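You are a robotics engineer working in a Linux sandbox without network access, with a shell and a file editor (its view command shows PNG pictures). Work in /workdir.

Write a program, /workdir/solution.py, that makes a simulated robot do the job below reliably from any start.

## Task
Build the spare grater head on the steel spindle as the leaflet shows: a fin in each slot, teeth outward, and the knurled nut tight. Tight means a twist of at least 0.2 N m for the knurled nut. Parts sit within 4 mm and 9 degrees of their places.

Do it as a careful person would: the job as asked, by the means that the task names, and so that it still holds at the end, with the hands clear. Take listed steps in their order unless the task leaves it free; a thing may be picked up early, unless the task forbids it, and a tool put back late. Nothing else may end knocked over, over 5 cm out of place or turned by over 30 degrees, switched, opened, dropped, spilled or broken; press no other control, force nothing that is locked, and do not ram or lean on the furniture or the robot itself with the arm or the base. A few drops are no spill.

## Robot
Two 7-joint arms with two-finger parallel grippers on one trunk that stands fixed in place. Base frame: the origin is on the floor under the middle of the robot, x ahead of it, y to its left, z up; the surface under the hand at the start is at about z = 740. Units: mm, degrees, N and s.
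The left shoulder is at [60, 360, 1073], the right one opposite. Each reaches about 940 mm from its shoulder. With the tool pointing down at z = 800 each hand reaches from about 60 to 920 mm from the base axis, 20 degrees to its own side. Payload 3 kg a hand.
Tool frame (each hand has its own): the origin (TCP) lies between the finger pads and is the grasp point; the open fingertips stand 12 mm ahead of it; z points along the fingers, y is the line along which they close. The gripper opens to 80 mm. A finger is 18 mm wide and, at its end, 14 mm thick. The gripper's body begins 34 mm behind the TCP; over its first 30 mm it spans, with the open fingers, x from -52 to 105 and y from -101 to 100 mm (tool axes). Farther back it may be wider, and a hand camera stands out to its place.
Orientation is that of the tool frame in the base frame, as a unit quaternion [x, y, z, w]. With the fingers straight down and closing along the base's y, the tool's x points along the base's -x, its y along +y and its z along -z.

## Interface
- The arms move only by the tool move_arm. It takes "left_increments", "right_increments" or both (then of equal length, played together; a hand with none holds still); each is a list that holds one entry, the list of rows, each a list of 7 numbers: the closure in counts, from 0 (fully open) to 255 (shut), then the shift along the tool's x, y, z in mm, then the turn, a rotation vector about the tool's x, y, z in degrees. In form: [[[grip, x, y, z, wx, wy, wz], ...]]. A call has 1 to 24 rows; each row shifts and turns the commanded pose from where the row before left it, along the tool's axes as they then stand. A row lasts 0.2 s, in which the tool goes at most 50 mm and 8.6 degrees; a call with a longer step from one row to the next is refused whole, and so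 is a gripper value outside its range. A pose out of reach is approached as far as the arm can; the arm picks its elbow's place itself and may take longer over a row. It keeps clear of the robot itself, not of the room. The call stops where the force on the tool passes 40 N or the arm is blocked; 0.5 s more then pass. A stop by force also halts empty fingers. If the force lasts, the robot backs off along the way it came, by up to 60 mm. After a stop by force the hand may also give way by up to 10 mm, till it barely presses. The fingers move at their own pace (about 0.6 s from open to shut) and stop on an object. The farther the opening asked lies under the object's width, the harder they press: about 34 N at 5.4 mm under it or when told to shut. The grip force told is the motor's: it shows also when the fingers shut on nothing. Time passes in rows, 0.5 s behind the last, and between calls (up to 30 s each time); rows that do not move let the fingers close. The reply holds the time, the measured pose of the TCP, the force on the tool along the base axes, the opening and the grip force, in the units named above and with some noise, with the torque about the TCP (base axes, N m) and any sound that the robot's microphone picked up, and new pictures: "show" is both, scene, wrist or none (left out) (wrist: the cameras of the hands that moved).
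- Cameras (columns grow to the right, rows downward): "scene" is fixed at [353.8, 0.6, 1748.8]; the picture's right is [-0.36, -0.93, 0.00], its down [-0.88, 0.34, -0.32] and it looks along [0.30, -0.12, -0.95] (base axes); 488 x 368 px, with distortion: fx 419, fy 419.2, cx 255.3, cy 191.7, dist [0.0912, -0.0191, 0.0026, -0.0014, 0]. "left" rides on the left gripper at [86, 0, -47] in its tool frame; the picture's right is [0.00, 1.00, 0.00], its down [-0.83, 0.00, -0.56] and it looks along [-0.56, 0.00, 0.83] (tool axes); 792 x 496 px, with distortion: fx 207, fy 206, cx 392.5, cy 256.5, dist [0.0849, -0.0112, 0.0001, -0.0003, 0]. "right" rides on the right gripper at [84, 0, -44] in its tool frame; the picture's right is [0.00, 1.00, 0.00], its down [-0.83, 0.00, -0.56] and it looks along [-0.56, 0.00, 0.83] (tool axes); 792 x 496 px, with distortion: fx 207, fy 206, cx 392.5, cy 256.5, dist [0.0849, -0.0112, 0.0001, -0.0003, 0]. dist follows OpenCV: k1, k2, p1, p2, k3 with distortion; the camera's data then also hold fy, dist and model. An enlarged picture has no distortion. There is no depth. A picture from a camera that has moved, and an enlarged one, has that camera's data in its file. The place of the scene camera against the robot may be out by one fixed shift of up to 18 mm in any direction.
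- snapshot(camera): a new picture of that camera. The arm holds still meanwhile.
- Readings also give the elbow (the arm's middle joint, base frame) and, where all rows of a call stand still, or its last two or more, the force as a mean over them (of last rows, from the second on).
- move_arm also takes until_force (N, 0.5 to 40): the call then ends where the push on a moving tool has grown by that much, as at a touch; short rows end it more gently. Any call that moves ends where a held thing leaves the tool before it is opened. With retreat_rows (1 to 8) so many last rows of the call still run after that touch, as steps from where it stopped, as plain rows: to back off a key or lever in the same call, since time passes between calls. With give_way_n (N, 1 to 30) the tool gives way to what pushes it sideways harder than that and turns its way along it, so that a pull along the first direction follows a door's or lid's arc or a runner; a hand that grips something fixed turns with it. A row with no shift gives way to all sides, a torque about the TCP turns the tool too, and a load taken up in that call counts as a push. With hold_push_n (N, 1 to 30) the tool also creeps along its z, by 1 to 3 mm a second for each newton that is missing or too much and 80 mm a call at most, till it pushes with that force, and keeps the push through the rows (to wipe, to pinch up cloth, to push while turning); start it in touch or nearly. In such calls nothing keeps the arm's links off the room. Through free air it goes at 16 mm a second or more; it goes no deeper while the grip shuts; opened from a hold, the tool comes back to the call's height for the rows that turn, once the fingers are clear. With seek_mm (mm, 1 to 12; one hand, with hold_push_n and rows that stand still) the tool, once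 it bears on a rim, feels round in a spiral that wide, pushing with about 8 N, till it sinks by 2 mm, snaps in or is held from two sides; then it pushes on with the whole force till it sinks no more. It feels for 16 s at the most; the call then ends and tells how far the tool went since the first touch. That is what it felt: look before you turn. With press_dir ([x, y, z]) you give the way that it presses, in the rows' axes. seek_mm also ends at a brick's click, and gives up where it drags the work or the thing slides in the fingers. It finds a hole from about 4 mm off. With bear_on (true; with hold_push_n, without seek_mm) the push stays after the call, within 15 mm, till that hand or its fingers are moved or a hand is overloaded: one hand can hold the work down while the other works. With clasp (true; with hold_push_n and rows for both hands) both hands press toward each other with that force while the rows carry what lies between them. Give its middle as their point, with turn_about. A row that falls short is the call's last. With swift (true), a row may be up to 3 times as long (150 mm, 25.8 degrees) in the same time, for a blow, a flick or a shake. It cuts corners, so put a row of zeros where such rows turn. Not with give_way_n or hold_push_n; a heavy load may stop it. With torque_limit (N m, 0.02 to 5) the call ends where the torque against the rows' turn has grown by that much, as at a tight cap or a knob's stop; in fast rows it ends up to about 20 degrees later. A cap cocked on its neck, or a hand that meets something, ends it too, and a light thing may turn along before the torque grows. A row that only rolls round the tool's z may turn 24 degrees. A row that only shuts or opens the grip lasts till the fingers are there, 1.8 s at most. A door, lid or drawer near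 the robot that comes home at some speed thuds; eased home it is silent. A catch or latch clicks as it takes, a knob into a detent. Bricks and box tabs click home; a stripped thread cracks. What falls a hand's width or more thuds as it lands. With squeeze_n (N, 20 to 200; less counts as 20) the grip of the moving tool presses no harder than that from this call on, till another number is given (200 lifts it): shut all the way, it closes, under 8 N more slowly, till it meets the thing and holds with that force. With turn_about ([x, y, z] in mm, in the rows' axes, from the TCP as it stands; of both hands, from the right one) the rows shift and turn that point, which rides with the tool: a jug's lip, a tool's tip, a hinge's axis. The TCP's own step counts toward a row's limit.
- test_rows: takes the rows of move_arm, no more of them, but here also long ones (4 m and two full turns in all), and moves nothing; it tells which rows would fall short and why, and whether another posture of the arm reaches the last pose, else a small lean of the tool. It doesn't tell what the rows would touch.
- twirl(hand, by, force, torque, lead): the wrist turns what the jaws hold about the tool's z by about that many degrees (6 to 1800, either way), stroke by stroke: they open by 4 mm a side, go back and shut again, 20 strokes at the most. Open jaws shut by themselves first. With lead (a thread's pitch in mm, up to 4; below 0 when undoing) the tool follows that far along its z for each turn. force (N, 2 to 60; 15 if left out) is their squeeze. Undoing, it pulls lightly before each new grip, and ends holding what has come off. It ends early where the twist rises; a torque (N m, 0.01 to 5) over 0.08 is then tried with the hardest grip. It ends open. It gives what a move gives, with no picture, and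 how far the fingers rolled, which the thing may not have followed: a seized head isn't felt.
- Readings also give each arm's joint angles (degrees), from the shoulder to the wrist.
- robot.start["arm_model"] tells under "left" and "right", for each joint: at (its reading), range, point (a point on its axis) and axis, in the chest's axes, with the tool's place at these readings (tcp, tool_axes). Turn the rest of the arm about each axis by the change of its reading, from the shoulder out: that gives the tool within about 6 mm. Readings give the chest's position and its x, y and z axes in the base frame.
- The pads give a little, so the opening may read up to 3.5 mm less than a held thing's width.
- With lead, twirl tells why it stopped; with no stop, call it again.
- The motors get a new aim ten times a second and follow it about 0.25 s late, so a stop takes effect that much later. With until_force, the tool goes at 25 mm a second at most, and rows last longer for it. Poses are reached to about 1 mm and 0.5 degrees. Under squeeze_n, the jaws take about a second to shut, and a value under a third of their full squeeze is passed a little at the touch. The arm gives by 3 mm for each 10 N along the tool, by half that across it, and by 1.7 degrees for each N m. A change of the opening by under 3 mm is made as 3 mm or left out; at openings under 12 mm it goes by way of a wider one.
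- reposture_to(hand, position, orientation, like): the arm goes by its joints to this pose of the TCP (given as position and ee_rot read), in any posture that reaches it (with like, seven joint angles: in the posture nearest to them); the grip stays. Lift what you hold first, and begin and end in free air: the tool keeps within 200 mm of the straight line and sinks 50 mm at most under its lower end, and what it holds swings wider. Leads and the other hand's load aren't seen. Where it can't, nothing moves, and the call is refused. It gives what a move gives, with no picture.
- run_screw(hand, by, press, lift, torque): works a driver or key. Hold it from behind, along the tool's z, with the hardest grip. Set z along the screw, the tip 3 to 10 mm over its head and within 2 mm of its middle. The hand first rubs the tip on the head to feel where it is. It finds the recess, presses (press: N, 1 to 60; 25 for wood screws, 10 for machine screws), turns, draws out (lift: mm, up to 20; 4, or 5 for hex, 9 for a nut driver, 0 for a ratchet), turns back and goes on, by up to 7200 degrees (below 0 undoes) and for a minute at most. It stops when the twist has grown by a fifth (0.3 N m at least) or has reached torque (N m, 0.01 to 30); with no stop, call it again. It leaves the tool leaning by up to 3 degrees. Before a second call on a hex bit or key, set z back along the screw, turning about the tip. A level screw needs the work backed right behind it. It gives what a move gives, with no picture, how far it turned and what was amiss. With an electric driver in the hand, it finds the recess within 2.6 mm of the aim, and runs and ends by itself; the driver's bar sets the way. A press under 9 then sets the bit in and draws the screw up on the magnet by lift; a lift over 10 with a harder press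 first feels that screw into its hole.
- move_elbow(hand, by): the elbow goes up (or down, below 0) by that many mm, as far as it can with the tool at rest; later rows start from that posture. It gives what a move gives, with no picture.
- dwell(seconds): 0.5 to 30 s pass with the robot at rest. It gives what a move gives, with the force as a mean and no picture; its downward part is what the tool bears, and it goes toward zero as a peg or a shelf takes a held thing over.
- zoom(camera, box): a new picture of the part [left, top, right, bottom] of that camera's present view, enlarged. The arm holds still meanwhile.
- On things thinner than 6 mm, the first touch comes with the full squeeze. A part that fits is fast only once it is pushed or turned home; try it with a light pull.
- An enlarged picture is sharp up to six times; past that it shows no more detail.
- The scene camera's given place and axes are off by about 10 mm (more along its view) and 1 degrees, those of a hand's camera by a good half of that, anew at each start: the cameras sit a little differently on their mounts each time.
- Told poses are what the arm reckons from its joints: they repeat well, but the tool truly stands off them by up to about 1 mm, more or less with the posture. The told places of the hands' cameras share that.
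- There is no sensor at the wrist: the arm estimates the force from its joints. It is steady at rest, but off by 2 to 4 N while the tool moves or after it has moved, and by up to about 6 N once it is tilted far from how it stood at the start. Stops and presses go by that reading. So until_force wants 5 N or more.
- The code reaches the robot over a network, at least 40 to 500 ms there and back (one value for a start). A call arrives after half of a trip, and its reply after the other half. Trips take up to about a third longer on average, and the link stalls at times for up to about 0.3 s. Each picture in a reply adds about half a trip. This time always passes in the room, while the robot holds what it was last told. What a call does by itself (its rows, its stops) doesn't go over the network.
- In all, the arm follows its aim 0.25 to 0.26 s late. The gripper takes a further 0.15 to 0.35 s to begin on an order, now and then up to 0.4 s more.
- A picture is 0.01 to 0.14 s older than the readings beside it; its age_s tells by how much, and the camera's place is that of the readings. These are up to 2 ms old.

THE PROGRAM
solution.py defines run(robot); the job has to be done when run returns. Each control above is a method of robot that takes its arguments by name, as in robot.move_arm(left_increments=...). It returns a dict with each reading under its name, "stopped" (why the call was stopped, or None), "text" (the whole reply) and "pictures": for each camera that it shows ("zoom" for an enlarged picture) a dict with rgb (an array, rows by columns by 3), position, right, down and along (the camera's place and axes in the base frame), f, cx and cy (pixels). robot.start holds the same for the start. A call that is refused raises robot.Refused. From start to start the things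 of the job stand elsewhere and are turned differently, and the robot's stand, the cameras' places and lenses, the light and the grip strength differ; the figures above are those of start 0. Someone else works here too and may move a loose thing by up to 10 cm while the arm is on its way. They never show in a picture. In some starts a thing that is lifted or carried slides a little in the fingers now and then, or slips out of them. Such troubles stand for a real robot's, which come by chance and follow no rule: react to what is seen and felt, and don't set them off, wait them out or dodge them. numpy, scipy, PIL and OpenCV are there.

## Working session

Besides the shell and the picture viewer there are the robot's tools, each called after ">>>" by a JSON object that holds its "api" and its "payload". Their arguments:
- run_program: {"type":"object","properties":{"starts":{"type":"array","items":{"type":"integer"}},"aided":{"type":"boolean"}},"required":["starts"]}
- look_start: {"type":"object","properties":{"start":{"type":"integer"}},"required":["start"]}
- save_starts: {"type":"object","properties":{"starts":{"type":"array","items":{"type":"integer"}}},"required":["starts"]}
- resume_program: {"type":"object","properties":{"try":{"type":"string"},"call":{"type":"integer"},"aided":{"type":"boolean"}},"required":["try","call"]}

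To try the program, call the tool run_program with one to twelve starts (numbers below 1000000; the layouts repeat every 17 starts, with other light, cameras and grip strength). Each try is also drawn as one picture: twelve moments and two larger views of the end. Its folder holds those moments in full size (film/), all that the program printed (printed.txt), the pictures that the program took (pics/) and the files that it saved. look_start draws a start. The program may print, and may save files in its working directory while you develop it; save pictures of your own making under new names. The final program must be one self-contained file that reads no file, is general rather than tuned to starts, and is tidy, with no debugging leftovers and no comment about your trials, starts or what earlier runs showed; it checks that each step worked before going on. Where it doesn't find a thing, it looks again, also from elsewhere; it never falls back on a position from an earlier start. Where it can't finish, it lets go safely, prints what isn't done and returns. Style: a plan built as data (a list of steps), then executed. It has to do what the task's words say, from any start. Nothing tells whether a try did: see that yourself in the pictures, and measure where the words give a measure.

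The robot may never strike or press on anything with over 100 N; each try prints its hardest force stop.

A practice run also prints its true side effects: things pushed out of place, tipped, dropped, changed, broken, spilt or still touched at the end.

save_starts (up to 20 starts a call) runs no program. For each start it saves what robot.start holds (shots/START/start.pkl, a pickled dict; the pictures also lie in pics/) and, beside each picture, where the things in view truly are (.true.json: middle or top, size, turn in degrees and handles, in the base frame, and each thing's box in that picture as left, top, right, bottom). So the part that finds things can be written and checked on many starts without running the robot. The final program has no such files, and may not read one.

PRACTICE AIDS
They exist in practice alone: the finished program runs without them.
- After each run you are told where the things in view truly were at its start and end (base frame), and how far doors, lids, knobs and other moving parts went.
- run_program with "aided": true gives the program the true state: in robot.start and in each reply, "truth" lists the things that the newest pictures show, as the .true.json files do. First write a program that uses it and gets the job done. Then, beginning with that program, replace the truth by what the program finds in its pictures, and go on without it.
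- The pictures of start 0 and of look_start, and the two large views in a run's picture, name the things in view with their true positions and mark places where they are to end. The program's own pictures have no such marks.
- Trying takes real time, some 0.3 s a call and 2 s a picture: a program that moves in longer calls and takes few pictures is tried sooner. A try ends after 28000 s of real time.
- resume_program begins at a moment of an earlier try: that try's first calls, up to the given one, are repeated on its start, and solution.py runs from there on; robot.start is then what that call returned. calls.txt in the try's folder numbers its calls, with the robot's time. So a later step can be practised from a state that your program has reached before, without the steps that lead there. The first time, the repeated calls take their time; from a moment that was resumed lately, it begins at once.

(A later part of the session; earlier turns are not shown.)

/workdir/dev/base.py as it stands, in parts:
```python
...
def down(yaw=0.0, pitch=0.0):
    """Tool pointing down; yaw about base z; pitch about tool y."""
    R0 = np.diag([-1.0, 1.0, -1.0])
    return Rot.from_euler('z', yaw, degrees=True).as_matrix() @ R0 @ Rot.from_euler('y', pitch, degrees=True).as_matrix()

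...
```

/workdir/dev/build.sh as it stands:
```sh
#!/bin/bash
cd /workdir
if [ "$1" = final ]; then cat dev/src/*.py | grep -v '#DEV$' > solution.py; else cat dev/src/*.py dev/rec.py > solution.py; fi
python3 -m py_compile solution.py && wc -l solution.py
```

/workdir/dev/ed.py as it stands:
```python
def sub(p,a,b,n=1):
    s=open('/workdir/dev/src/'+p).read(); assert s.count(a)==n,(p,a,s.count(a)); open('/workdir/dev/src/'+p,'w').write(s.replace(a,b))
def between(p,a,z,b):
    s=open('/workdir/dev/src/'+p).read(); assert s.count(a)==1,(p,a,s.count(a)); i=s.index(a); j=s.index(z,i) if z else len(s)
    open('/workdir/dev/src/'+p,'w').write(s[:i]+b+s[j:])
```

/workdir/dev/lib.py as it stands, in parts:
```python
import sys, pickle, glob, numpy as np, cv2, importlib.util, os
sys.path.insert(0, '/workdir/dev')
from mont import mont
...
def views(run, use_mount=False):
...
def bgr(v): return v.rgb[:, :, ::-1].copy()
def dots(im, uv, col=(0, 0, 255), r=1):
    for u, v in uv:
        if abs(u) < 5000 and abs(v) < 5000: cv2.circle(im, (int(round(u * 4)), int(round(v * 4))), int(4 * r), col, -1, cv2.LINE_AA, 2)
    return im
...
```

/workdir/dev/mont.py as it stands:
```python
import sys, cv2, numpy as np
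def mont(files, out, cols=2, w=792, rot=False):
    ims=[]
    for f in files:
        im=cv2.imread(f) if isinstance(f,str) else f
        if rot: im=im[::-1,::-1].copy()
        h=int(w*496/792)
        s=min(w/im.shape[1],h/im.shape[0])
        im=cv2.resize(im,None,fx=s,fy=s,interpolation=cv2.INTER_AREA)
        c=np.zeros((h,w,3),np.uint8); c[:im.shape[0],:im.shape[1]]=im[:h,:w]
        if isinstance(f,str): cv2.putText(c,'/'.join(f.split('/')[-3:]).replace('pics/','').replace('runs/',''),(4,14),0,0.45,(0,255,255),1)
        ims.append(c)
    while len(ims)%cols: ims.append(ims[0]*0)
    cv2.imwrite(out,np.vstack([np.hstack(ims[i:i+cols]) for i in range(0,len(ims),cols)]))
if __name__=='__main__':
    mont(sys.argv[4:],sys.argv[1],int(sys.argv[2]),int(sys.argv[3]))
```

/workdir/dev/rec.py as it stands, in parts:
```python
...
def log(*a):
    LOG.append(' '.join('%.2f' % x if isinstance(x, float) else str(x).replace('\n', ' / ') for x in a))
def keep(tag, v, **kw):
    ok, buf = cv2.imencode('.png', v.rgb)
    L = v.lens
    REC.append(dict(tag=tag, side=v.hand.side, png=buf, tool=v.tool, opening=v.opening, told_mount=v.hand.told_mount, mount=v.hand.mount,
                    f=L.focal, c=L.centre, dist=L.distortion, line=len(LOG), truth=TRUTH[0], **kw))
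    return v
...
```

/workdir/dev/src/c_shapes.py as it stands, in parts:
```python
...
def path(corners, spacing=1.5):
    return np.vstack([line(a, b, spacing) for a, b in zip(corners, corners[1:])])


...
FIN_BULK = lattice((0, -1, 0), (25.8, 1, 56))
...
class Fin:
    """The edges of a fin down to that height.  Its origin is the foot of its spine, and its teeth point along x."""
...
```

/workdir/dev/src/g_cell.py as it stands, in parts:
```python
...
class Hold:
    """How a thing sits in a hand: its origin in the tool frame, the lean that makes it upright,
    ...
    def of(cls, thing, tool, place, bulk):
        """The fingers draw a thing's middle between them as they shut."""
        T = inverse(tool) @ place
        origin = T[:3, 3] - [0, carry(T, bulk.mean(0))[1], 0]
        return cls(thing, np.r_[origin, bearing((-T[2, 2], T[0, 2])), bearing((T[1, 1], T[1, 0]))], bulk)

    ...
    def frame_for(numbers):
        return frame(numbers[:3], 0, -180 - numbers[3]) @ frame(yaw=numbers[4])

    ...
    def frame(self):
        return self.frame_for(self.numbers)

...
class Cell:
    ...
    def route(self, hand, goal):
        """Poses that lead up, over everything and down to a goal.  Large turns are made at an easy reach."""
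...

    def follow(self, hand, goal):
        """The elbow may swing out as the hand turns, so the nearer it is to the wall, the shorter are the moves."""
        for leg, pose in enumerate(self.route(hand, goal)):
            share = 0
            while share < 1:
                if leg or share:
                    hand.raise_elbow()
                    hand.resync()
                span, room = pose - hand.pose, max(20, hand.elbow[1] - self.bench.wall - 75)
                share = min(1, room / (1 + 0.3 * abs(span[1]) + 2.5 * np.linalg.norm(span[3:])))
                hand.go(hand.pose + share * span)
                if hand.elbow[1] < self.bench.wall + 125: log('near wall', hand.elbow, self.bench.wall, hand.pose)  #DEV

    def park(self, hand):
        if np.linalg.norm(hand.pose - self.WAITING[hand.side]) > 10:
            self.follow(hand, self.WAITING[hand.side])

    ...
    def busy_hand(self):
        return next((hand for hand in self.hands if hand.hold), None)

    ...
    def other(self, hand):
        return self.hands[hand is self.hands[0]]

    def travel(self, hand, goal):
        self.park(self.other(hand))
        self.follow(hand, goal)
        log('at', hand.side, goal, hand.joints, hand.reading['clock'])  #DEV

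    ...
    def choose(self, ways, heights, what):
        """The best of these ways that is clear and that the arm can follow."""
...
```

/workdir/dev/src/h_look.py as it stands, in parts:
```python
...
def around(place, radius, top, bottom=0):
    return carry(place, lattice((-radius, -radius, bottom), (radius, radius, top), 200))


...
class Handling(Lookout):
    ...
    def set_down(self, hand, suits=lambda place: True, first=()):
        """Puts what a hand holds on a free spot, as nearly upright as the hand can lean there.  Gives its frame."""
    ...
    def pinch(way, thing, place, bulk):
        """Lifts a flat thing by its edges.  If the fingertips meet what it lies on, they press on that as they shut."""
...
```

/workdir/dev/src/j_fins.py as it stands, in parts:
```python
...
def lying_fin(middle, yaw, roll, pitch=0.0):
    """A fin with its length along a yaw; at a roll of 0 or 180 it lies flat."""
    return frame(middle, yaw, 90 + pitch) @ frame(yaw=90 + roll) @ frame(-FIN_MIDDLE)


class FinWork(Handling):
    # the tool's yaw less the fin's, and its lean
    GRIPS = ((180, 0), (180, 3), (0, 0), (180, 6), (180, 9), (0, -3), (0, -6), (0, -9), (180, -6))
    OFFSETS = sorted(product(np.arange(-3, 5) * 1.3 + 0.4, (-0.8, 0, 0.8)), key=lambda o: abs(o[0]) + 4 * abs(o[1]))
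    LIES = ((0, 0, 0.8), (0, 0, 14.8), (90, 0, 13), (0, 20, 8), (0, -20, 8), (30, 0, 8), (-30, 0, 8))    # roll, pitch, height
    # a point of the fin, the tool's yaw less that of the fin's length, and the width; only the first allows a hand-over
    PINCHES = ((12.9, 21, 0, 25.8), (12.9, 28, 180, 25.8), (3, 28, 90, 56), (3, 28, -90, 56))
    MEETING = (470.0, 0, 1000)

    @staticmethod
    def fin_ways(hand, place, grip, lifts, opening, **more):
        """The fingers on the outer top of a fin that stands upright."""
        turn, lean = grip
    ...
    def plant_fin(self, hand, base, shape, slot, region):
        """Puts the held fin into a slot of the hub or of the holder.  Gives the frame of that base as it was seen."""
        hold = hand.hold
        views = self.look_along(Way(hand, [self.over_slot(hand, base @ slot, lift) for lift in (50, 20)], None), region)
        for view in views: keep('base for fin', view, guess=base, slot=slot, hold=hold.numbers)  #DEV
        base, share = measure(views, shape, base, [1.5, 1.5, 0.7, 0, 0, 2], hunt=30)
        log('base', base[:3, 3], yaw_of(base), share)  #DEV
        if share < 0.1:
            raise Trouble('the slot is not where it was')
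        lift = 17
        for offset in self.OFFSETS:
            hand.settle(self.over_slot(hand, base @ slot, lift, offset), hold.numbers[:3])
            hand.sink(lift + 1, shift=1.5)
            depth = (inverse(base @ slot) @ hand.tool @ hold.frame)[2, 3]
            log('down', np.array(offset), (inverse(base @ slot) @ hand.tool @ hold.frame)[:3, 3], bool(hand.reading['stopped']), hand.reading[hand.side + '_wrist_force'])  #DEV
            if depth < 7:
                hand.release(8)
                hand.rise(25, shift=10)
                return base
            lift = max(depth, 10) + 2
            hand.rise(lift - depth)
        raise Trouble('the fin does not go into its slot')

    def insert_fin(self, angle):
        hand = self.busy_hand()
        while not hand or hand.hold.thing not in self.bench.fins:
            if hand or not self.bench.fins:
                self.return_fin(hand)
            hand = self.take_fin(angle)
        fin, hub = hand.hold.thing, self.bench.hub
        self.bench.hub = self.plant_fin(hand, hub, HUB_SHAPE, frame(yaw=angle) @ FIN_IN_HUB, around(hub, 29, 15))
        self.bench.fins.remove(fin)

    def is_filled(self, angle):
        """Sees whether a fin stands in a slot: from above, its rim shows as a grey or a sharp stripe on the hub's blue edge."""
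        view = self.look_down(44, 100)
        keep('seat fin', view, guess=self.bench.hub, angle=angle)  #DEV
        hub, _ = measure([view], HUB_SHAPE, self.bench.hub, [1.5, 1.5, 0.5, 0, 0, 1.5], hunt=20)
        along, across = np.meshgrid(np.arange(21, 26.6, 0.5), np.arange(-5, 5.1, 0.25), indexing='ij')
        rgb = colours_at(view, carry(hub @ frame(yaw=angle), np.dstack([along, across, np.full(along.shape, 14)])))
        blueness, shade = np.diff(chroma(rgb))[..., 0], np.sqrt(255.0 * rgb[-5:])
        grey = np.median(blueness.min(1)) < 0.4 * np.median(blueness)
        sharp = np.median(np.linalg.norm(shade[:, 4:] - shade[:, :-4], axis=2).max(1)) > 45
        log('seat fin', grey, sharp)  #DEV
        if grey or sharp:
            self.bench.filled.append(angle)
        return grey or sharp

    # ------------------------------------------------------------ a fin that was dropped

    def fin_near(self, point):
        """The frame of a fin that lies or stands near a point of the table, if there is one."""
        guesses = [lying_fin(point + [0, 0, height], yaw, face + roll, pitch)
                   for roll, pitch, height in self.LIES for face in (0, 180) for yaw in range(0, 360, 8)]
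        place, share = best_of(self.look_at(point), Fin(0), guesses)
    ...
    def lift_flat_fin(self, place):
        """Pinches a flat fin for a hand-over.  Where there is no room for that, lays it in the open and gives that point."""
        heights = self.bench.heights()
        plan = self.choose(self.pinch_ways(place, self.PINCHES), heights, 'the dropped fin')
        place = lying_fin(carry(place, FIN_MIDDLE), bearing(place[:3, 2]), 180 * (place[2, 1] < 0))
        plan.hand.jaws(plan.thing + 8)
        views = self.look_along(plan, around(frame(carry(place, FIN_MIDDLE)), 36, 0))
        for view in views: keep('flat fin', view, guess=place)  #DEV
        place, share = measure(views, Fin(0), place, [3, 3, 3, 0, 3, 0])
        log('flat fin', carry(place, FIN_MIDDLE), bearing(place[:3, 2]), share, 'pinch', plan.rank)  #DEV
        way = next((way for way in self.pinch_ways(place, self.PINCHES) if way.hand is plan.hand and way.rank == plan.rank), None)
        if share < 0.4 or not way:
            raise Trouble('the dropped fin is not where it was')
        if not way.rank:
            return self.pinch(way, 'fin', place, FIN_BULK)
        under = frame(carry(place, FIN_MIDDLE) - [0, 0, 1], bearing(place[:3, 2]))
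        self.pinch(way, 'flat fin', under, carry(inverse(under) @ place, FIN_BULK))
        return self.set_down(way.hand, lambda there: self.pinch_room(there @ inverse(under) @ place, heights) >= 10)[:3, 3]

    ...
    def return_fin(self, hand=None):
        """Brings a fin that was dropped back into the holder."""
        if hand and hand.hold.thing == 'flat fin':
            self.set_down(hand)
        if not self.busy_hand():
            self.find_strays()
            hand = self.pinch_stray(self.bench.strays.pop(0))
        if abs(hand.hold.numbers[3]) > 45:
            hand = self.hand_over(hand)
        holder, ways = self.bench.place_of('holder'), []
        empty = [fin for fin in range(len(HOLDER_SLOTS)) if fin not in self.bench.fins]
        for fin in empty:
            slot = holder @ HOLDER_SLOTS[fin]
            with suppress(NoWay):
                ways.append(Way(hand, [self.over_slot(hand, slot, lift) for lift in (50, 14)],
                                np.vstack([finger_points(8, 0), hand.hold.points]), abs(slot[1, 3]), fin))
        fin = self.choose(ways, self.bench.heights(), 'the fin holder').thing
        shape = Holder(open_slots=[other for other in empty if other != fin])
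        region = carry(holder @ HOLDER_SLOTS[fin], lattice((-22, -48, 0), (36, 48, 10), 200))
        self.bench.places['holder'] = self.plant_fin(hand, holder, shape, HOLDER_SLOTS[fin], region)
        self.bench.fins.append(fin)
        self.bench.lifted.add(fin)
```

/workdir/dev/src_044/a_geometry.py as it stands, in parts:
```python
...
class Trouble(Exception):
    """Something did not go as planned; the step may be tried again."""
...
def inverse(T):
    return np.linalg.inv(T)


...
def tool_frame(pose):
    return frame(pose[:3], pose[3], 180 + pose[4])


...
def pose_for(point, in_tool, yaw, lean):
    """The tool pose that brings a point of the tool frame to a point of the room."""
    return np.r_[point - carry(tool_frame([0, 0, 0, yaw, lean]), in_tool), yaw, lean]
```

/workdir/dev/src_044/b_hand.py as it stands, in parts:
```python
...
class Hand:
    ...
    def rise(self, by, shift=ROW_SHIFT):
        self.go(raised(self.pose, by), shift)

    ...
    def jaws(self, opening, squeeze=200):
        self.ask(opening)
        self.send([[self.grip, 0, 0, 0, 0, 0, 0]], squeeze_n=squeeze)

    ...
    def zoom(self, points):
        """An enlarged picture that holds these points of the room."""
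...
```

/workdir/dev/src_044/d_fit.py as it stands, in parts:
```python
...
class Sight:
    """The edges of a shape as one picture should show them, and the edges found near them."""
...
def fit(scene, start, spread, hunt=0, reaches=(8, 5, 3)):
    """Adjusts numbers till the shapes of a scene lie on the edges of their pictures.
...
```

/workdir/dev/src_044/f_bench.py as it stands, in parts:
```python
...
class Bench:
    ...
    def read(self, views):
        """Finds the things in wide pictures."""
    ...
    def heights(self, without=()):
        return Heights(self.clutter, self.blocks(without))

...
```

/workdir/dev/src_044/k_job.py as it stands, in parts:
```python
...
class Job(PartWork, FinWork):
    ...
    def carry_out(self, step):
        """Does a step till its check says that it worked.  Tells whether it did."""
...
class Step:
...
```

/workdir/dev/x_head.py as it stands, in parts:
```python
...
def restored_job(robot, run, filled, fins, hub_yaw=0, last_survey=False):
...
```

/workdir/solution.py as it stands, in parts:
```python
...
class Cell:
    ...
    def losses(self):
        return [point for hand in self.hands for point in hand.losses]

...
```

```bash
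cd /workdir && export OMP_NUM_THREADS=1 && cat > /tmp/e.py <<'EOF'
import sys; sys.path.insert(0,'/workdir/dev')
from ed import *
sub('g_cell.py','''    def follow(self, hand, goal):
        """The elbow may swing out as the hand turns, so the nearer it is to the wall, the shorter are the moves."""
        for leg, pose in enumerate(self.route(hand, goal)):''','''    def follow(self, hand, poses):
        """The elbow may swing out as the hand turns, so the nearer it is to the wall, the shorter are the moves."""
        for leg, pose in enumerate(poses):''')
sub('g_cell.py','self.follow(hand, self.WAITING[hand.side])','self.follow(hand, self.route(hand, self.WAITING[hand.side]))')
sub('g_cell.py','        self.follow(hand, goal)\n','        self.follow(hand, self.route(hand, goal))\n')
sub('j_fins.py','''    OFFSETS = sorted(product(np.arange(-3, 5) * 1.3 + 0.4, (-0.8, 0, 0.8)), key=lambda o: abs(o[0]) + 4 * abs(o[1]))
''','''    OFFSETS = ((0.4, 0), (-0.9, 0), (1.7, 0), (0.4, -0.8), (0.4, 0.8), (3, 0), (-2.2, 0), (1.7, -0.8), (1.7, 0.8),
               (-0.9, -0.8), (-0.9, 0.8))
''')
sub('j_fins.py','''            lift = max(depth, 10) + 2
            hand.rise(lift - depth)
        raise Trouble('the fin does not go into its slot')

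    def insert_fin(self, angle):
        hand = self.busy_hand()
''','''            lift = max(depth, 10) + 2
            hand.rise(lift - depth)
            if depth > 13.5:
                break
        raise Trouble('the fin does not go into its slot')

    def look_at_fin(self, hand):
        """The other hand's camera sees from the side how a fin sits in the fingers.  One that has slid needs a new grasp."""
        viewer, hold = self.other(hand), hand.hold
        eye = np.add(self.MEETING, (0, 265 * viewer.outward, 55))
        self.travel(hand, np.array([*self.MEETING, 0, 0]))
        viewer.jaws(80)
        self.follow(viewer, [pose_for(eye, viewer.mount[:3, 3], -90 * viewer.outward, -15)])
        view = viewer.zoom(around(hand.tool, 45, 65, -25))
        keep('side', view, hold=hold.numbers, held=hand.tool)  #DEV
        self.follow(viewer, [self.WAITING[viewer.side]])

        def scene(numbers):
            return [(view, Fin(0), inverse(view.camera) @ hand.tool @ Hold.frame_for(numbers))]

        guesses = [Hold.of(None, frame(pitch=turn), hold.frame, FIN_BULK).numbers for turn in range(-45, 46, 5)]
        numbers, share = max((fit(scene, guess, [10, 0.3, 10, 8, 0.3], hunt=120) for guess in guesses), key=lambda found: found[1])
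        log('side', hold.numbers, numbers - hold.numbers, share)  #DEV
        if (share < 0.35 or abs(numbers - hold.numbers).max() > 2.5) and hold.thing in self.bench.fins:
            self.bench.fins.remove(hold.thing)
        if share < 0.35:
            self.set_down(hand)
            raise Trouble('the fin does not sit right in the fingers')
        hold.numbers = numbers

    def insert_fin(self, angle):
        hand = self.busy_hand()
        if hand and not lies_level(hand.hold):
            self.look_at_fin(hand)
''')
sub('j_fins.py','''class FinWork(Handling):''','''def lies_level(hold):
    """Whether a fin is held by its edges, so that it lies flat while the fingers point down."""
    return abs(hold.frame[2, 1]) > 0.7


class FinWork(Handling):''')
EOF
python3 /tmp/e.py; cat > dev/t41.py <<'EOF'
from lib import *
# hold frames for pinches
for face in (0,180):
    place=lying_fin(np.array([500,0,741.]),30,face)
    for turn in (0,180,90):
        h=Hold.of('fin',tool_frame([500,0,752,30+turn,0]),place,FIN_BULK)
        print(face,turn,h.numbers,h.frame[2,:3], (inverse(tool_frame([500,0,752,30+turn,0]))@place)[2,:3])
EOF
python3 - <<'EOF'
import sys; sys.path.insert(0,'/workdir/dev'); exec(open('/workdir/dev/t41.py').read())
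EOF
```

```text
0 0 [ 28.  -12.9  11.  -90.   90. ] [ 0. -1.  0.] [ 0. -1.  0.]
0 180 [-28.   12.9  11.   90.  -90. ] [ 0. -1. -0.] [ 0. -1. -0.]
0 90 [ 12.9   28.    11.   -70.61  55.38] [ 0.54 -0.78 -0.33] [ 0. -1. -0.]
180 0 [ 28.   12.9  11.  -90.  -90. ] [-0.  1.  0.] [-0.  1.  0.]
180 180 [-28.  -12.9  11.   90.   90. ] [-0.  1. -0.] [-0.  1. -0.]
180 90 [ -12.9    28.     11.    -70.61 -124.62] [-0.54  0.78 -0.33] [-0.  1. -0.]
```

```bash
cd /workdir && export OMP_NUM_THREADS=1 && cat > /tmp/e.py <<'EOF'
import sys; sys.path.insert(0,'/workdir/dev')
from ed import *
between('j_fins.py','def lies_level(hold):','class FinWork','')
sub('j_fins.py',"if hand and not lies_level(hand.hold):","if hand and hand.hold.thing not in ('flat fin', 'offered fin'):")
sub('j_fins.py',"return self.pinch(way, 'fin', place, FIN_BULK)","return self.pinch(way, 'offered fin', place, FIN_BULK)")
sub('j_fins.py',"if abs(hand.hold.numbers[3]) > 45:","if hand.hold.thing == 'offered fin':")
sub('j_fins.py',"""        fin = self.choose(ways, self.bench.heights(), 'the fin holder').thing
""","""        try:
            fin = self.choose(ways, self.bench.heights(), 'the fin holder').thing
        except NoWay:
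            self.set_down(hand)
            raise
""")
EOF
python3 /tmp/e.py; cat > dev/x_side.py <<'EOF'

def _run(robot):
    if robot.start['right_opening'] < 3:
        job = restored_job(robot, '045_start63', 2, [1, 2, 3, 4, 5, 6]); hand = job.hands[0]
        hand.hold = Hold(6, np.array([-21.58, 0.18, 41.27, 0.23, -179.68]), FIN_BULK); angle = 180
        job.bench.hub = frame([635.89, -95.28, 813.76], 0.04)
    else:
        job = restored_job(robot, '045_start61', FILLED61, FINS61); hand = job.hands[1]
        hand.hold = Hold(FIN61, np.array([-21.05, 0.17, 41.47, -0.01, -179.75]), FIN_BULK); angle = 45
        job.bench.hub = frame([633.76, -44.34, 814.58], HUB61)
    hand.grip = 255
    print(job.carry_out(Step('fin', Job.insert_fin, Job.is_filled, (angle,))))
EOF
grep -n "^fin \|^==\|TROUBLE\|^base\|SLIP" runs/045_start61/log.txt | head -40 | cut -c1-150; grep -n "^fin \|^==\|TROUBLE\|^base\|SLIP" runs/045_start63/log.txt | head -22 | cut -c1-150; awk '$2>755 && $2<790 || NR<3' runs/045_start61/calls.txt | head -30
```

```text
1:== find the cameras
4:== look over the table
19:== find the spindle
38:== make room round the knurled nut
39:== make room round the nose cap
40:== put on the brass plate
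58:== put on the slotted hub
81:== put a fin in the slot at 0 degrees
85:fin 7 [505.44 -81.86 740.54] 176.69 0.91 [-0.12 -0.03  0.11] 0.96
93:base [634.37 -43.79 812.99] 44.78 0.76
100:== put a fin in the slot at 90 degrees
104:fin 6 [505.75 -81.75 740.44] 176.68 0.91 [-0.15  0.    0.13] 0.99
111:base [634.28 -44.3  813.04] 45.05 0.73
118:== put a fin in the slot at 180 degrees
122:fin 5 [505.68 -82.36 740.21] 176.68 0.87 [-0.23  0.01  0.13] 0.93
129:base [634.72 -44.2  812.91] 45.40 0.75
138:== put a fin in the slot at 270 degrees
142:fin 4 [505.99 -82.46 740.26] 176.66 0.94 [-0.12 -0.    0.12] 0.99
149:SLIP fin [ 491.  -100.6  924.7] 508.90
150:TROUBLE put a fin in the slot at 270 degrees: what the right hand held has slipped out.
170:fin 4 [505.93 -82.16 740.09] 176.67 0.73 [-0.02  0.38  0.  ] 0.11
174:fin 3 [505.92 -82.46 740.19] 176.66 0.89 [-0.22  0.01  0.15] 1.00
180:base [634.63 -43.5  813.23] 45.52 0.57
215:== put a fin in the slot at 45 degrees
219:fin 0 [505.49 -82.9  740.85] 176.56 0.79 [-0.28  0.02  0.08] 0.95
224:base [633.76 -44.34 814.58] 44.25 0.28
322:TROUBLE put a fin in the slot at 45 degrees: the fin does not go into its slot.
326:base [633.72 -44.75 814.96] 45.51 0.32
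419:TROUBLE put a fin in the slot at 45 degrees: the fin does not go into its slot.
423:base [634.13 -45.46 814.03] 46.38 0.37
525:TROUBLE put a fin in the slot at 45 degrees: the fin does not go into its slot.
529:base [634.22 -45.2  813.97] 48.18 0.41
639:TROUBLE put a fin in the slot at 45 degrees: the fin does not go into its slot.
643:base [634.19 -45.07 814.38] 48.55 0.37
751:TROUBLE put a fin in the slot at 45 degrees: the fin does not go into its slot.
755:base [634.25 -44.79 814.03] 42.78 0.34
859:TROUBLE put a fin in the slot at 45 degrees: the fin does not go into its slot.
863:base [634.03 -45.63 814.43] 44.60 0.35
975:TROUBLE put a fin in the slot at 45 degrees: the fin does not go into its slot.
979:base [633.92 -45.29 814.61] 44.93 0.30
1:== find the cameras
4:== look over the table
19:== find the spindle
38:== make room round the knurled nut
47:== make room round the nose cap
48:== put on the brass plate
66:== put on the slotted hub
89:== put a fin in the slot at 0 degrees
93:fin 7 [509.96 -95.64 741.73] -179.25 0.88 [ 0.1  -0.01  0.09] 0.92
102:base [635.74 -95.04 813.71] -0.11 0.77
109:== put a fin in the slot at 90 degrees
113:fin 0 [509.78 -94.53 740.32] -179.21 0.78 [-0.23  0.03  0.02] 0.79
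120:base [635.29 -95.69 812.62] 0.60 0.68
129:== put a fin in the slot at 180 degrees
133:fin 6 [510.12 -95.78 740.95] -179.28 0.86 [-0.2  -0.01  0.1 ] 0.92
140:base [635.89 -95.28 813.76] 0.04 0.76
246:TROUBLE put a fin in the slot at 180 degrees: the fin does not go into its slot.
250:base [636.22 -95.49 813.49] -0.20 0.77
352:TROUBLE put a fin in the slot at 180 degrees: the fin does not go into its slot.
356:base [635.9  -95.69 813.42] -0.16 0.76
451:TROUBLE put a fin in the slot at 180 degrees: the fin does not go into its slot.
455:base [636.21 -95.85 813.68] 0.02 0.75
1 1.0 s move_arm
2 2.2 s move_arm
497 756.4 s move_arm
498 757.6 s move_arm
499 759.2 s move_arm
500 760.4 s move_arm
501 761.9 s move_arm
502 763.1 s move_arm
503 764.7 s move_arm
504 767.4 s move_arm
505 768.5 s move_arm
506 769.7 s move_arm
507 771.2 s move_arm
508 772.4 s move_arm
509 774.0 s move_arm
510 775.1 s move_arm
511 776.7 s move_arm
512 777.9 s move_arm
513 779.4 s move_arm
514 781.6 s move_arm
515 782.8 s move_arm
516 783.9 s move_arm
517 785.5 s move_arm
518 787.8 s move_arm
519 789.0 s move_arm
```

```bash
cd /workdir && sed -i 's/FILLED61/4/; s/FINS61/[0, 1, 2]/; s/FIN61/0/; s/HUB61/44.8/' dev/x_side.py && python3 - <<'EOF'
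s=open('/workdir/dev/x_side.py').read()
s=s.replace("    hand.grip = 255\n","    hand.grip = 255; job.bench.lifted = {0, 3, 4, 5, 6, 7}\n")
open('/workdir/dev/x_side.py','w').write(s)
EOF
cat dev/src/*.py dev/rec.py dev/x_head.py dev/x_side.py > solution.py && python3 -m py_compile solution.py && tail -15 solution.py
```

```text
    for p in b.mounted: b.places.pop(p, None)
    b.hub = frame(b.on_spindle(73.5)[:3, 3], hub_yaw)
    return job

def _run(robot):
    if robot.start['right_opening'] < 3:
        job = restored_job(robot, '045_start63', 2, [1, 2, 3, 4, 5, 6]); hand = job.hands[0]
        hand.hold = Hold(6, np.array([-21.58, 0.18, 41.27, 0.23, -179.68]), FIN_BULK); angle = 180
        job.bench.hub = frame([635.89, -95.28, 813.76], 0.04)
    else:
        job = restored_job(robot, '045_start61', 4, [0, 1, 2]); hand = job.hands[1]
        hand.hold = Hold(0, np.array([-21.05, 0.17, 41.47, -0.01, -179.75]), FIN_BULK); angle = 45
        job.bench.hub = frame([633.76, -44.34, 814.58], 44.8)
    hand.grip = 255; job.bench.lifted = {0, 3, 4, 5, 6, 7}
    print(job.carry_out(Step('fin', Job.insert_fin, Job.is_filled, (angle,))))
```

>>> {"api": "resume_program", "payload": {"try": "045_start63", "call": 322}}

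```text
start 63: the program ran to its end; ended at 484 s after 61 calls; force stops 0; side effects: none; picture: runs/048_start63/film.png
truly, at the start (base frame, mm): brass back plate middle [713.0, 46.0, 760.0], turned -14.0 degrees; slotted hub middle [395.0, -85.0, 747.0], turned 36.0 degrees; toothed fin middle [501.0, 38.0, 772.0], turned -179.0 degrees; toothed fin middle [502.0, 0.0, 772.0], turned -179.0 degrees; toothed fin middle [502.0, -38.0, 772.0], turned -179.0 degrees; toothed fin middle [503.0, -76.0, 772.0], turned -179.0 degrees; toothed fin middle [503.0, -114.0, 772.0], turned -179.0 degrees; toothed fin middle [504.0, -152.0, 772.0], turned -179.0 degrees; toothed fin middle [504.0, -190.0, 772.0], turned -179.0 degrees; toothed fin middle [505.0, -228.0, 772.0], turned -179.0 degrees; nose cap middle [381.0, -218.0, 749.0], turned 28.0 degrees; fibre washer middle [641.0, 64.0, 759.0], turned -14.0 degrees; knurled nut middle [651.0, -206.0, 750.0], turned 141.0 degrees; steel spindle middle [635.0, -95.0, 825.0], turned -90.0 degrees; head leaflet middle [806.0, -300.0, 873.0], turned -89.0 degrees; perforated sleeve middle [545.0, 235.0, 769.0], turned 0.0 degrees
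truly, at the end (base frame, mm): brass back plate middle [635.0, -95.0, 810.0], turned -154.0 degrees; slotted hub middle [635.0, -95.0, 819.0], turned 0.0 degrees; toothed fin middle [635.0, -72.0, 844.0], turned 90.0 degrees; toothed fin middle [501.0, -2.0, 772.0], turned -179.0 degrees; toothed fin middle [501.0, -40.0, 772.0], turned -179.0 degrees; toothed fin middle [502.0, -78.0, 772.0], turned -179.0 degrees; toothed fin middle [503.0, -116.0, 772.0], turned -179.0 degrees; toothed fin middle [612.0, -95.0, 845.0], turned -180.0 degrees; toothed fin middle [498.0, 37.0, 772.0], turned -179.0 degrees; toothed fin middle [658.0, -94.0, 844.0], turned 0.0 degrees; nose cap middle [381.0, -218.0, 749.0], turned 28.0 degrees; fibre washer middle [641.0, 64.0, 759.0], turned -14.0 degrees; knurled nut middle [601.0, -331.0, 750.0], turned 136.0 degrees; steel spindle middle [635.0, -95.0, 825.0], turned -90.0 degrees; washer rest middle [679.0, 54.0, 749.0], turned -104.0 degrees; head leaflet middle [806.0, -300.0, 873.0], turned -89.0 degrees
True
```

```bash
cd /workdir && grep -v settle runs/048_start63/log.txt | cut -c1-200
```

```text
  peaks pine [0.86, 0.25, 0.21]
  peaks walnut [0.72, 0.25]
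  peaks white [0.97, 0.54, 0.41]
  peaks gold [0.56, 0.28, 0.26]
  peaks blue [0.97, 0.59, 0.47]
  peaks blue [0.9, 0.6, 0.59]
  peaks red [0.81]
  peaks gold [0.91, 0.34, 0.23]
at right [ 470.    0. 1000.    0.    0.] [29.5, 4.3, 11.9, 124.5, -1.2, 51.3, 42.2] 418.80
side [ -21.58    0.18   41.27    0.23 -179.68] [ 6.6  -0.17  8.78 -9.71  0.01] 0.71
chose the fin holder right [493.48  37.12 804.32  -0.33  -9.48] clear 16 strain 0.87
at right [493.48  37.12 840.32  -0.33  -9.48] [36.5, 25.4, 5.8, 123.7, -20.7, 25.0, 60.3] 434.60
base [510.08 -96.09 740.76] -179.27 0.75
down [0.4 0. ] [0.23 0.04 0.21] True [-0.6, 1.3, 1.9]
chose the slot right [604.39 -95.3  858.76   0.04   0.  ] clear 16 strain 0.75
chose a fin right [ 495.81 -153.28  785.76    0.73    0.  ] clear 16 strain 0.88
at right [ 495.81 -153.28  860.76    0.73    0.  ] [14.2, 10.9, 10.7, 140.9, -4.4, 28.5, 28.1] 449.50
fin 5 [509.63 -96.36 741.37] -179.00 0.83 [-0.34 -0.    0.08] 0.92
shut 1.00 27.60 [-22.04   0.14  40.76   0.23 179.9 ] [ 495.6 -153.8  786.4] 461.80
at right [604.02 -95.48 908.61   0.14   0.23] [15.5, 21.8, 10.8, 114.9, -5.9, 43.7, 29.8] 466.40
base [635.54 -95.38 813.58] -0.03 0.75
down [0.4 0. ] [-0.28  0.38  0.41] False [-1.5, 2.0, 6.0]
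chose a view of the spindle right [711.91 -98.33 927.27   0.    12.  ] clear 16 strain 0.92
at right [711.91 -98.33 927.27   0.    12.  ] [13.8, 43.8, 10.0, 73.4, -2.5, 74.8, 22.9] 483.40
seat fin True True
cpu 16.36
```

>>> {"api": "resume_program", "payload": {"try": "045_start61", "call": 510}}

```text
start 61: the program ran to its end; ended at 893 s after 74 calls; force stops 0; side effects: none; picture: runs/049_start61/film.png
truly, at the start (base frame, mm): brass back plate middle [647.0, 137.0, 760.0], turned -1.0 degrees; slotted hub middle [623.0, -174.0, 747.0], turned 94.0 degrees; toothed fin middle [508.0, 51.0, 772.0], turned 177.0 degrees; toothed fin middle [505.0, 13.0, 772.0], turned 177.0 degrees; toothed fin middle [503.0, -25.0, 772.0], turned 177.0 degrees; toothed fin middle [501.0, -63.0, 772.0], turned 177.0 degrees; toothed fin middle [498.0, -101.0, 772.0], turned 177.0 degrees; toothed fin middle [496.0, -139.0, 772.0], turned 177.0 degrees; toothed fin middle [494.0, -177.0, 772.0], turned 177.0 degrees; toothed fin middle [492.0, -214.0, 772.0], turned 177.0 degrees; nose cap middle [394.0, 47.0, 749.0], turned -104.0 degrees; fibre washer middle [572.0, 138.0, 759.0], turned -1.0 degrees; knurled nut middle [579.0, 54.0, 750.0], turned 94.0 degrees; steel spindle middle [635.0, -45.0, 825.0], turned -90.0 degrees; washer rest middle [612.0, 137.0, 749.0], turned -91.0 degrees; perforated sleeve middle [545.0, 285.0, 769.0], turned 0.0 degrees
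truly, at the end (base frame, mm): brass back plate middle [635.0, -45.0, 810.0], turned -169.0 degrees; slotted hub middle [635.0, -45.0, 819.0], turned 91.0 degrees; toothed fin middle [634.0, -22.0, 844.0], turned 91.0 degrees; toothed fin middle [505.0, 12.0, 772.0], turned 177.0 degrees; toothed fin middle [502.0, -26.0, 772.0], turned 177.0 degrees; toothed fin middle [650.0, -63.0, 844.0], turned -44.0 degrees; toothed fin middle [511.0, -117.0, 755.0], turned -99.0 degrees; toothed fin middle [617.0, -60.0, 844.0], turned -134.0 degrees; toothed fin middle [618.0, -29.0, 844.0], turned 137.0 degrees; toothed fin middle [651.0, -28.0, 844.0], turned 46.0 degrees; nose cap middle [394.0, 47.0, 749.0], turned -104.0 degrees; fibre washer middle [572.0, 138.0, 759.0], turned -1.0 degrees; knurled nut middle [579.0, 54.0, 750.0], turned 94.0 degrees; steel spindle middle [635.0, -45.0, 825.0], turned -89.0 degrees; fin holder middle [506.0, -83.0, 747.0], turned -93.0 degrees; head leaflet middle [880.0, -237.0, 873.0], turned -89.0 degrees
True
```

```bash
cd /workdir && grep -v "settle\|peaks" runs/049_start61/log.txt | cut -c1-200; export OMP_NUM_THREADS=1; cat > dev/t40.py <<'EOF'
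from lib import *
run=sys.argv[1]
V,H,_=views(run,True)
ims=[]
ls=[l for l in open(run+'/log.txt') if l.startswith('side')]
for v,l in zip([v for v in V if v.tag=='side'],ls):
    tool=v.rec['held']; n0=np.array(v.rec['hold']); d=np.array(l.split('[')[2].split(']')[0].split(),float)
    im=bgr(v)
    for n,c in ((n0,(255,0,0)),(n0+d,(0,0,255))): dots(im,Sight(v,Fin(0),inverse(v.camera)@tool@Hold.frame_for(n)).pixels,c)
    ims.append(im)
cv2.imwrite('tmp/m.png',np.vstack(ims))
EOF
python3 dev/t40.py runs/049_start61
```

```text
at left [ 470.    0. 1000.    0.    0.] [31.7, 4.3, 9.8, 124.5, -1.6, 51.1, 42.7] 791.30
near wall [  69.  -388.8 1398. ] -512.00 [ 487.01 -187.17 1028.65   77.83  -13.03]
near wall [  68.  -388.1 1397.9] -512.00 [ 492.32 -194.57 1032.25   73.95  -12.33]
side [ -21.05    0.17   41.47   -0.01 -179.75] [-0.9  -0.12  8.44  0.21  0.01] 0.67
chose the fin holder left [498.04  49.79 808.04  -4.26   0.2 ] clear 16 strain 0.83
at left [498.04  49.79 844.04  -4.26   0.2 ] [27.9, 20.1, 7.1, 129.9, -4.6, 30.1, 34.4] 820.90
base [505.47 -82.78 740.55] 176.71 0.71
down [0.4 0. ] [0.18 0.15 2.04] True [0.2, 0.0, -0.3]
chose the slot left [633.87 -12.84 859.58 -90.2    0.  ] clear 16 strain 0.83
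chose a fin left [498.13  50.86 785.55  -3.29   0.  ] clear 16 strain 0.85
at left [498.13  50.86 860.55  -3.29   0.  ] [27.7, 17.7, 7.2, 130.3, -3.9, 32.1, 34.9] 840.90
fin 0 [505.13 -82.89 740.98] 176.68 0.84 [0.05 0.02 0.08] 0.96
shut 0.90 29.40 [-21.56  -0.01  42.     0.11 179.69] [497.7  50.4 787.1] 858.30
at left [633.77 -12.86 910.62 -89.89   0.11] [19.6, 34.8, 15.9, 94.3, -11.4, 52.5, -49.9] 868.60
base [633.83 -45.05 814.04] 45.57 0.37
down [0.4 0. ] [ 0.19 -0.3  -0.34] False [0.8, 1.6, 2.2]
chose a view of the spindle left [ 621.72 -124.24  947.84 -100.      0.  ] clear 16 strain 0.92
at left [ 621.72 -124.24  947.84 -100.      0.  ] [27.8, 43.8, 18.7, 73.7, -14.1, 65.0, -52.3] 892.40
seat fin True True
cpu 17.29
```

View /workdir/tmp/m.png

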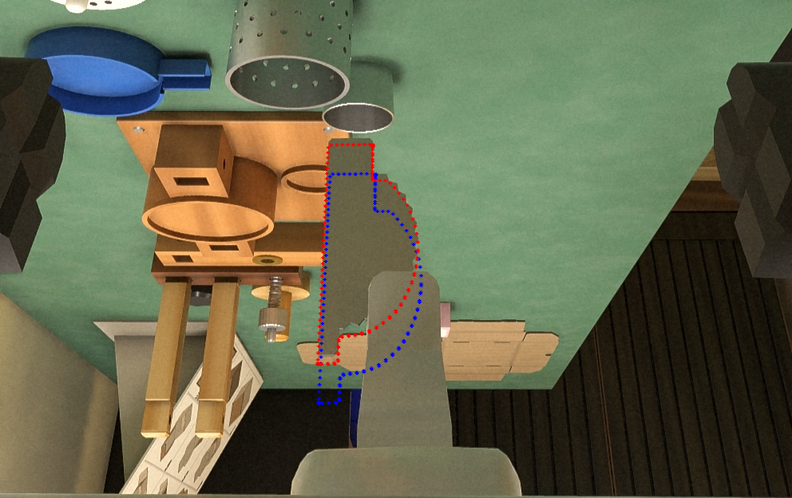

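```bash
cd /workdir && grep -n "^==\|TROUBLE\|SLIP\|^stray\|^base" runs/045_start62/log.txt | sed -n '8,40p' | cut -c1-170; n=$(grep -n "315 deg" runs/045_start62/log.txt | head -1 | cut -d: -f1); sed -n "$((n-4)),$((n+30))p" runs/045_start62/log.txt | grep "^at \|^==" | cut -c1-160
```

```text
85:== put a fin in the slot at 0 degrees
98:base [685.68 -45.15 813.82] -0.27 0.76
105:== put a fin in the slot at 90 degrees
116:base [684.82 -45.33 814.34] -0.05 0.70
123:== put a fin in the slot at 180 degrees
134:base [685.13 -44.69 813.56] -0.30 0.75
143:== put a fin in the slot at 270 degrees
154:base [685.47 -45.21 813.84] -0.37 0.58
161:== put a fin in the slot at 45 degrees
172:base [685.93 -44.83 814.06] -0.17 0.41
178:== put a fin in the slot at 135 degrees
190:base [685.29 -44.52 814.08] 0.14 0.42
199:== put a fin in the slot at 225 degrees
210:SLIP fin [605.3 -94.8 950.9] 626.30
211:TROUBLE put a fin in the slot at 225 degrees: what the right hand held has slipped out.
242:base [684.97 -45.15 813.95] 0.19 0.36
251:== put a fin in the slot at 315 degrees
266:stray [646.   -96.   740.81] [653.3  -94.88 749.5 ] 91.81 tilt 18.12 0.86
267:TROUBLE put a fin in the slot at 315 degrees: there is no clear way to draw a part out.
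298:stray [646.   -96.   740.81] [653.28 -95.04 750.88] 91.86 tilt 18.49 0.80
299:TROUBLE put a fin in the slot at 315 degrees: there is no clear way to draw a part out.
331:stray [646.   -96.   740.81] [653.39 -94.99 750.01] 91.93 tilt 19.23 0.92
332:TROUBLE put a fin in the slot at 315 degrees: there is no clear way to draw a part out.
364:stray [646.   -98.   740.81] [653.4  -94.99 750.78] 91.85 tilt 17.64 0.89
365:TROUBLE put a fin in the slot at 315 degrees: there is no clear way to draw a part out.
398:stray [646.   -96.   740.81] [653.14 -94.85 750.47] 91.74 tilt 17.63 0.85
399:TROUBLE put a fin in the slot at 315 degrees: there is no clear way to draw a part out.
431:stray [646.   -96.   740.81] [653.38 -94.9  750.37] 91.76 tilt 17.49 0.84
432:TROUBLE put a fin in the slot at 315 degrees: there is no clear way to draw a part out.
464:stray [646.   -96.   740.81] [653.28 -94.96 749.98] 91.95 tilt 19.59 0.90
465:TROUBLE put a fin in the slot at 315 degrees: there is no clear way to draw a part out.
501:stray [646.   -96.   740.81] [653.36 -94.85 750.51] 91.92 tilt 18.64 0.91
502:TROUBLE put a fin in the slot at 315 degrees: there is no clear way to draw a part out.
at right [679.7   25.52 931.98 100.    12.  ] [28.4, 44.5, 9.0, 72.3, -18.1, 69.9, -57.7] 732.90
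== put a fin in the slot at 315 degrees
at left [ 497.02  100.72 1080.      0.     20.  ] [12.0, 4.1, 15.9, 110.3, 7.6, 84.0, 26.1] 744.30
at left [ 737.02  100.72 1080.   -120.     25.  ] [13.9, 33.2, 18.7, 73.5, -36.4, 77.5, -81.0] 751.90
at right [ 497.02 -279.28 1080.      0.     20.  ] [11.6, -6.4, -2.4, 122.0, 2.7, 83.9, 8.7] 765.20
at right [ 737.02 -239.28 1080.    120.     25.  ] [11.1, 21.1, 5.5, 91.7, -29.4, 64.1, -91.6] 774.30
at right [684.26 -67.7  913.98 100.    12.  ] [21.4, 36.3, 7.7, 89.4, -18.8, 59.4, -61.9] 783.50
at left [ 545.98  105.   1080.      0.     20.  ] [6.9, 12.0, 19.6, 100.3, 4.4, 86.7, 25.5] 815.70
at left [ 785.98  105.   1080.   -120.     25.  ] [14.1, 45.4, 21.0, 54.0, -39.8, 84.0, -85.9] 822.50
at right [ 545.98 -275.   1080.      0.     20.  ] [10.1, 2.3, -1.4, 111.7, 3.1, 85.5, 7.9] 833.80
at right [ 785.98 -235.   1080.    120.     25.  ] [10.5, 31.3, 6.5, 76.1, -29.7, 69.2, -94.1] 842.00
```

```bash
cd /workdir && awk '$2>728 && $2<745' runs/045_start62/calls.txt; cat >> dev/x_side.py <<'EOF'
EOF
cat > dev/x_drag.py <<'EOF'

def _run(robot):
    job = restored_job(robot, '045_start62', 7, [], -0.1)
    job.bench.lifted = set(range(8)); job.hands[0].losses.append(np.array([605.3, -94.8, 950.9]))
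    print(job.carry_out(Step('fin', Job.insert_fin, Job.is_filled, (315,))))
EOF
cat dev/src/*.py dev/rec.py dev/x_head.py dev/x_drag.py > solution.py && python3 -m py_compile solution.py
```

```text
545 729.1 s move_arm
546 731.5 s move_arm
547 732.9 s move_arm
548 733.1 s zoom
549 734.4 s move_arm
550 736.5 s move_arm
551 738.8 s move_arm
552 740.8 s move_arm
553 742.1 s move_arm
554 744.3 s move_arm
555 744.6 s snapshot
```

>>> {"api": "resume_program", "payload": {"try": "045_start62", "call": 548}}

```text
start 62: the program ran to its end; ended at 1133 s after 233 calls; force stops 0; side effects: none; picture: runs/050_start62/film.png
truly, at the start (base frame, mm): brass back plate middle [624.0, 126.0, 760.0], turned 24.0 degrees; slotted hub middle [767.0, 67.0, 747.0], turned -98.0 degrees; toothed fin middle [547.0, -40.0, 772.0], turned -170.0 degrees; toothed fin middle [554.0, -77.0, 772.0], turned -170.0 degrees; toothed fin middle [561.0, -115.0, 772.0], turned -170.0 degrees; toothed fin middle [568.0, -152.0, 772.0], turned -170.0 degrees; toothed fin middle [574.0, -189.0, 772.0], turned -170.0 degrees; toothed fin middle [581.0, -227.0, 772.0], turned -170.0 degrees; toothed fin middle [588.0, -264.0, 772.0], turned -170.0 degrees; toothed fin middle [595.0, -302.0, 772.0], turned -170.0 degrees; nose cap middle [697.0, -162.0, 749.0], turned -12.0 degrees; fibre washer middle [556.0, 96.0, 759.0], turned 24.0 degrees; knurled nut middle [601.0, -369.0, 750.0], turned 163.0 degrees; steel spindle middle [685.0, -45.0, 825.0], turned -90.0 degrees; washer rest middle [592.0, 112.0, 749.0], turned -66.0 degrees; fin holder middle [577.0, -170.0, 747.0], turned -80.0 degrees
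truly, at the end (base frame, mm): brass back plate middle [685.0, -45.0, 810.0], turned -27.0 degrees; slotted hub middle [685.0, -45.0, 819.0], turned -89.0 degrees; toothed fin middle [683.0, -22.0, 844.0], turned 91.0 degrees; toothed fin middle [667.0, -61.0, 844.0], turned -134.0 degrees; toothed fin middle [702.0, -62.0, 844.0], turned -44.0 degrees; toothed fin middle [669.0, -29.0, 845.0], turned 136.0 degrees; toothed fin middle [703.0, -30.0, 844.0], turned 46.0 degrees; toothed fin middle [686.0, -69.0, 844.0], turned -89.0 degrees; toothed fin middle [661.0, -44.0, 844.0], turned -179.0 degrees; toothed fin middle [708.0, -44.0, 844.0], turned 0.0 degrees; nose cap middle [697.0, -162.0, 749.0], turned -12.0 degrees; fibre washer middle [556.0, 96.0, 759.0], turned 24.0 degrees; knurled nut middle [601.0, -369.0, 750.0], turned 163.0 degrees; steel spindle middle [685.0, -45.0, 825.0], turned -90.0 degrees; washer rest middle [592.0, 112.0, 749.0], turned -66.0 degrees; fin holder middle [576.0, -173.0, 747.0], turned -80.0 degrees
Could not fin: what the right hand held has slipped out.
True
```

```bash
cd /workdir && grep -v "settle\|peaks\|^at \|elbow" runs/050_start62/log.txt | cut -c1-200
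```

```text
survey {'stand': [684.6, -45.9, 740.8, -0.0], 'holder': [578.0, -176.0, 740.8, -170.0], 'rest': [592.0, 110.0, 740.8, 26.0], 'drain disc': [724.0, 236.0, 740.8, -0.0], 'nose cap': [696.0, -162.0, 740.
  news [[646.0, -96.0, 0.58], [890.0, 14.0, 0.24], [914.0, 28.0, 0.24], [842.0, -90.0, 0.07], [1048.0, 292.0, 0.39], [950.0, 82.0, 0.13]]
chose a view of the table right [615.32 -79.86 913.98 100.    12.  ] clear 10 strain 0.86
stray [646.   -96.   740.81] [653.35 -94.84 750.71] 91.85 tilt 18.32 0.89
chose draw a part out right [ 647.11 -238.93  759.18   60.    -15.  ] clear 6 strain 0.92
drag [  -0. -120.   -0.] [ 647.4 -118.3  757. ] [ 653.58 -102.02  751.23]
  dragged [ 648.  -235.9  754.6] None
chose a view of the table right [ 646.4  -172.07  840.25   60.      0.  ] clear 16 strain 0.80
stray [ 653.35 -214.84  740.81] [ 652.21 -207.52  741.84] 92.86 tilt 2.73 0.98
chose the dropped fin right [ 652.56 -214.51  758.06   92.86    0.  ] clear 6 strain 0.81
flat fin [ 652.64 -206.79  741.19] 93.01 0.72 pinch 0
pinch 24.60 16.30 [ 653.8 -213.4  752.5] 859.10
!! call 62 stopped in row 3 (right hand): the held thing left the tool; the commanded pose is now the measured one {} 0]] / stopped in row 3 (right hand): the held thing left the tool; the commanded p
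SLIP fin [ 587.7 -138.   899. ] 863.70
TROUBLE fin: what the right hand held has slipped out.
recover right [ 587.7  -138.    899.     92.27    0.08] 19.20 False
recover left [ 470.    369.7  1099.2     0.23    0.  ] 79.90 False
survey {'stand': [684.6, -45.9, 740.8, -0.0], 'holder': [578.0, -176.0, 740.8, -170.0], 'rest': [592.0, 110.0, 740.8, 26.0], 'drain disc': [724.0, 236.0, 740.8, -0.0], 'nose cap': [696.0, -162.0, 740.
chose a view of the spindle right [655.55  19.54 931.98 120.    12.  ] clear 16 strain 0.87
seat fin False False
survey {'stand': [684.6, -45.9, 740.8, -0.0], 'holder': [578.0, -176.0, 740.8, -170.0], 'rest': [592.0, 110.0, 740.8, 26.0], 'drain disc': [724.0, 234.0, 740.8, -0.0], 'nose cap': [696.0, -162.0, 740.
  news [[552.0, -172.0, 0.79], [842.0, -90.0, 0.06], [1048.0, 300.0, 0.43], [1048.0, 392.0, 0.48], [1048.0, 438.0, 0.49], [1048.0, -76.0, 0.08]]
chose a view of the table right [ 519.18 -143.71  840.25  100.      0.  ] clear 16 strain 0.82
stray [ 552.   -172.    740.81] [ 559.2  -167.81  755.93] 70.20 tilt 1.54 0.85
chose the dropped fin right [ 556.83 -174.4   772.05   70.2     0.  ] clear 16 strain 0.86
flat fin [ 559.14 -166.73  755.02] 70.07 0.60 pinch 0
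pinch 24.80 17.10 [ 557.4 -173.6  766.2] 1001.90
offered [ 1.    0.   -0.02  0.6  -0.    1.   -0.   -0.12  0.02  0.    1.    0.58] 0.83 [15.2, 10.5, 7.1, 139.9, 108.8, 78.4, -152.2]
taking [ 1.    0.   -0.   -1.18 -0.    1.    0.01 -0.29  0.   -0.01  1.    0.77] 0.81
shut 0.80 28.70 [19.96 -0.22 45.79  1.27  0.27] [ 477.1    9.2 1024.8] 1033.20
chose the fin holder left [ 553.88 -122.49  804.15 -170.27    1.27] clear 10 strain 0.84
base [ 576.21 -173.16  741.66] -169.99 0.95
down [0.4 0. ] [-0.11  0.14  0.4 ] False [-2.8, 0.4, 4.3]
chose the slot right [706.82 -68.25 859.31 134.9    0.  ] clear 16 strain 0.87
chose a fin right [ 551.53 -119.63  786.66   10.01    0.  ] clear 16 strain 0.84
fin 2 [ 576.17 -172.79  740.98] -169.92 0.95 [-0.38  0.03  0.16] 0.82
shut 0.80 28.90 [ -21.42   -0.21   41.33    0.07 -179.91] [ 552.  -119.6  786.6] 1099.50
base [685.92 -46.07 814.16] 0.54 0.41
down [0.4 0. ] [-0.12 -0.24 -0.25] False [-1.0, 0.3, 2.9]
chose a view of the spindle right [634.91   5.66 931.98 140.    12.  ] clear 16 strain 0.82
seat fin True True
cpu 74.31
```

```bash
cd /workdir && export OMP_NUM_THREADS=1 && dev/build.sh final && python3 dev/unused.py; dev/build.sh && cp -r dev/src dev/src_051 && timeout 500 python3 dev/dry.py runs/034_start27 2>&1 | tail -5
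```

```text
2001 solution.py
def run 1994
arg edges eye
undefined []
longest 131 over 130: 1 triple blank False
2091 solution.py
== put on the red washer
== screw the knurled nut tight
== take the hands away
The grater head is built.
calls 516 rows 1370 lifts 13 25 s
```

```bash
cd /workdir && export OMP_NUM_THREADS=1 && cat > /tmp/e.py <<'EOF'
import sys; sys.path.insert(0,'/workdir/dev')
from ed import *
sub('j_fins.py','''        numbers, share = max((fit(scene, guess, [10, 0.3, 10, 8, 0.3], hunt=120) for guess in guesses), key=lambda found: found[1])
''','''        fits = [fit(scene, guess, [10, 0.3, 10, 8, 0.3], hunt=120) for guess in guesses]
        numbers, share = max(fits, key=lambda found: found[1])
''')
EOF
python3 /tmp/e.py; dev/build.sh final && python3 dev/unused.py; dev/build.sh; rm -rf dev/src_051; cp -r dev/src dev/src_051; (timeout 280 python3 dev/dry.py runs/034_start27 slip 2>&1 | tail -8 | cut -c1-200)
```

```text
2002 solution.py
def run 1995
arg edges eye
undefined []
longest 130 over 130: 0 triple blank False
2092 solution.py
== put a fin in the slot at 225 degrees
== put a fin in the slot at 315 degrees
== put on the nose cap
== put on the red washer
== screw the knurled nut tight
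== take the hands away
The grater head is built.
calls 516 rows 1370 lifts 13 22 s
```

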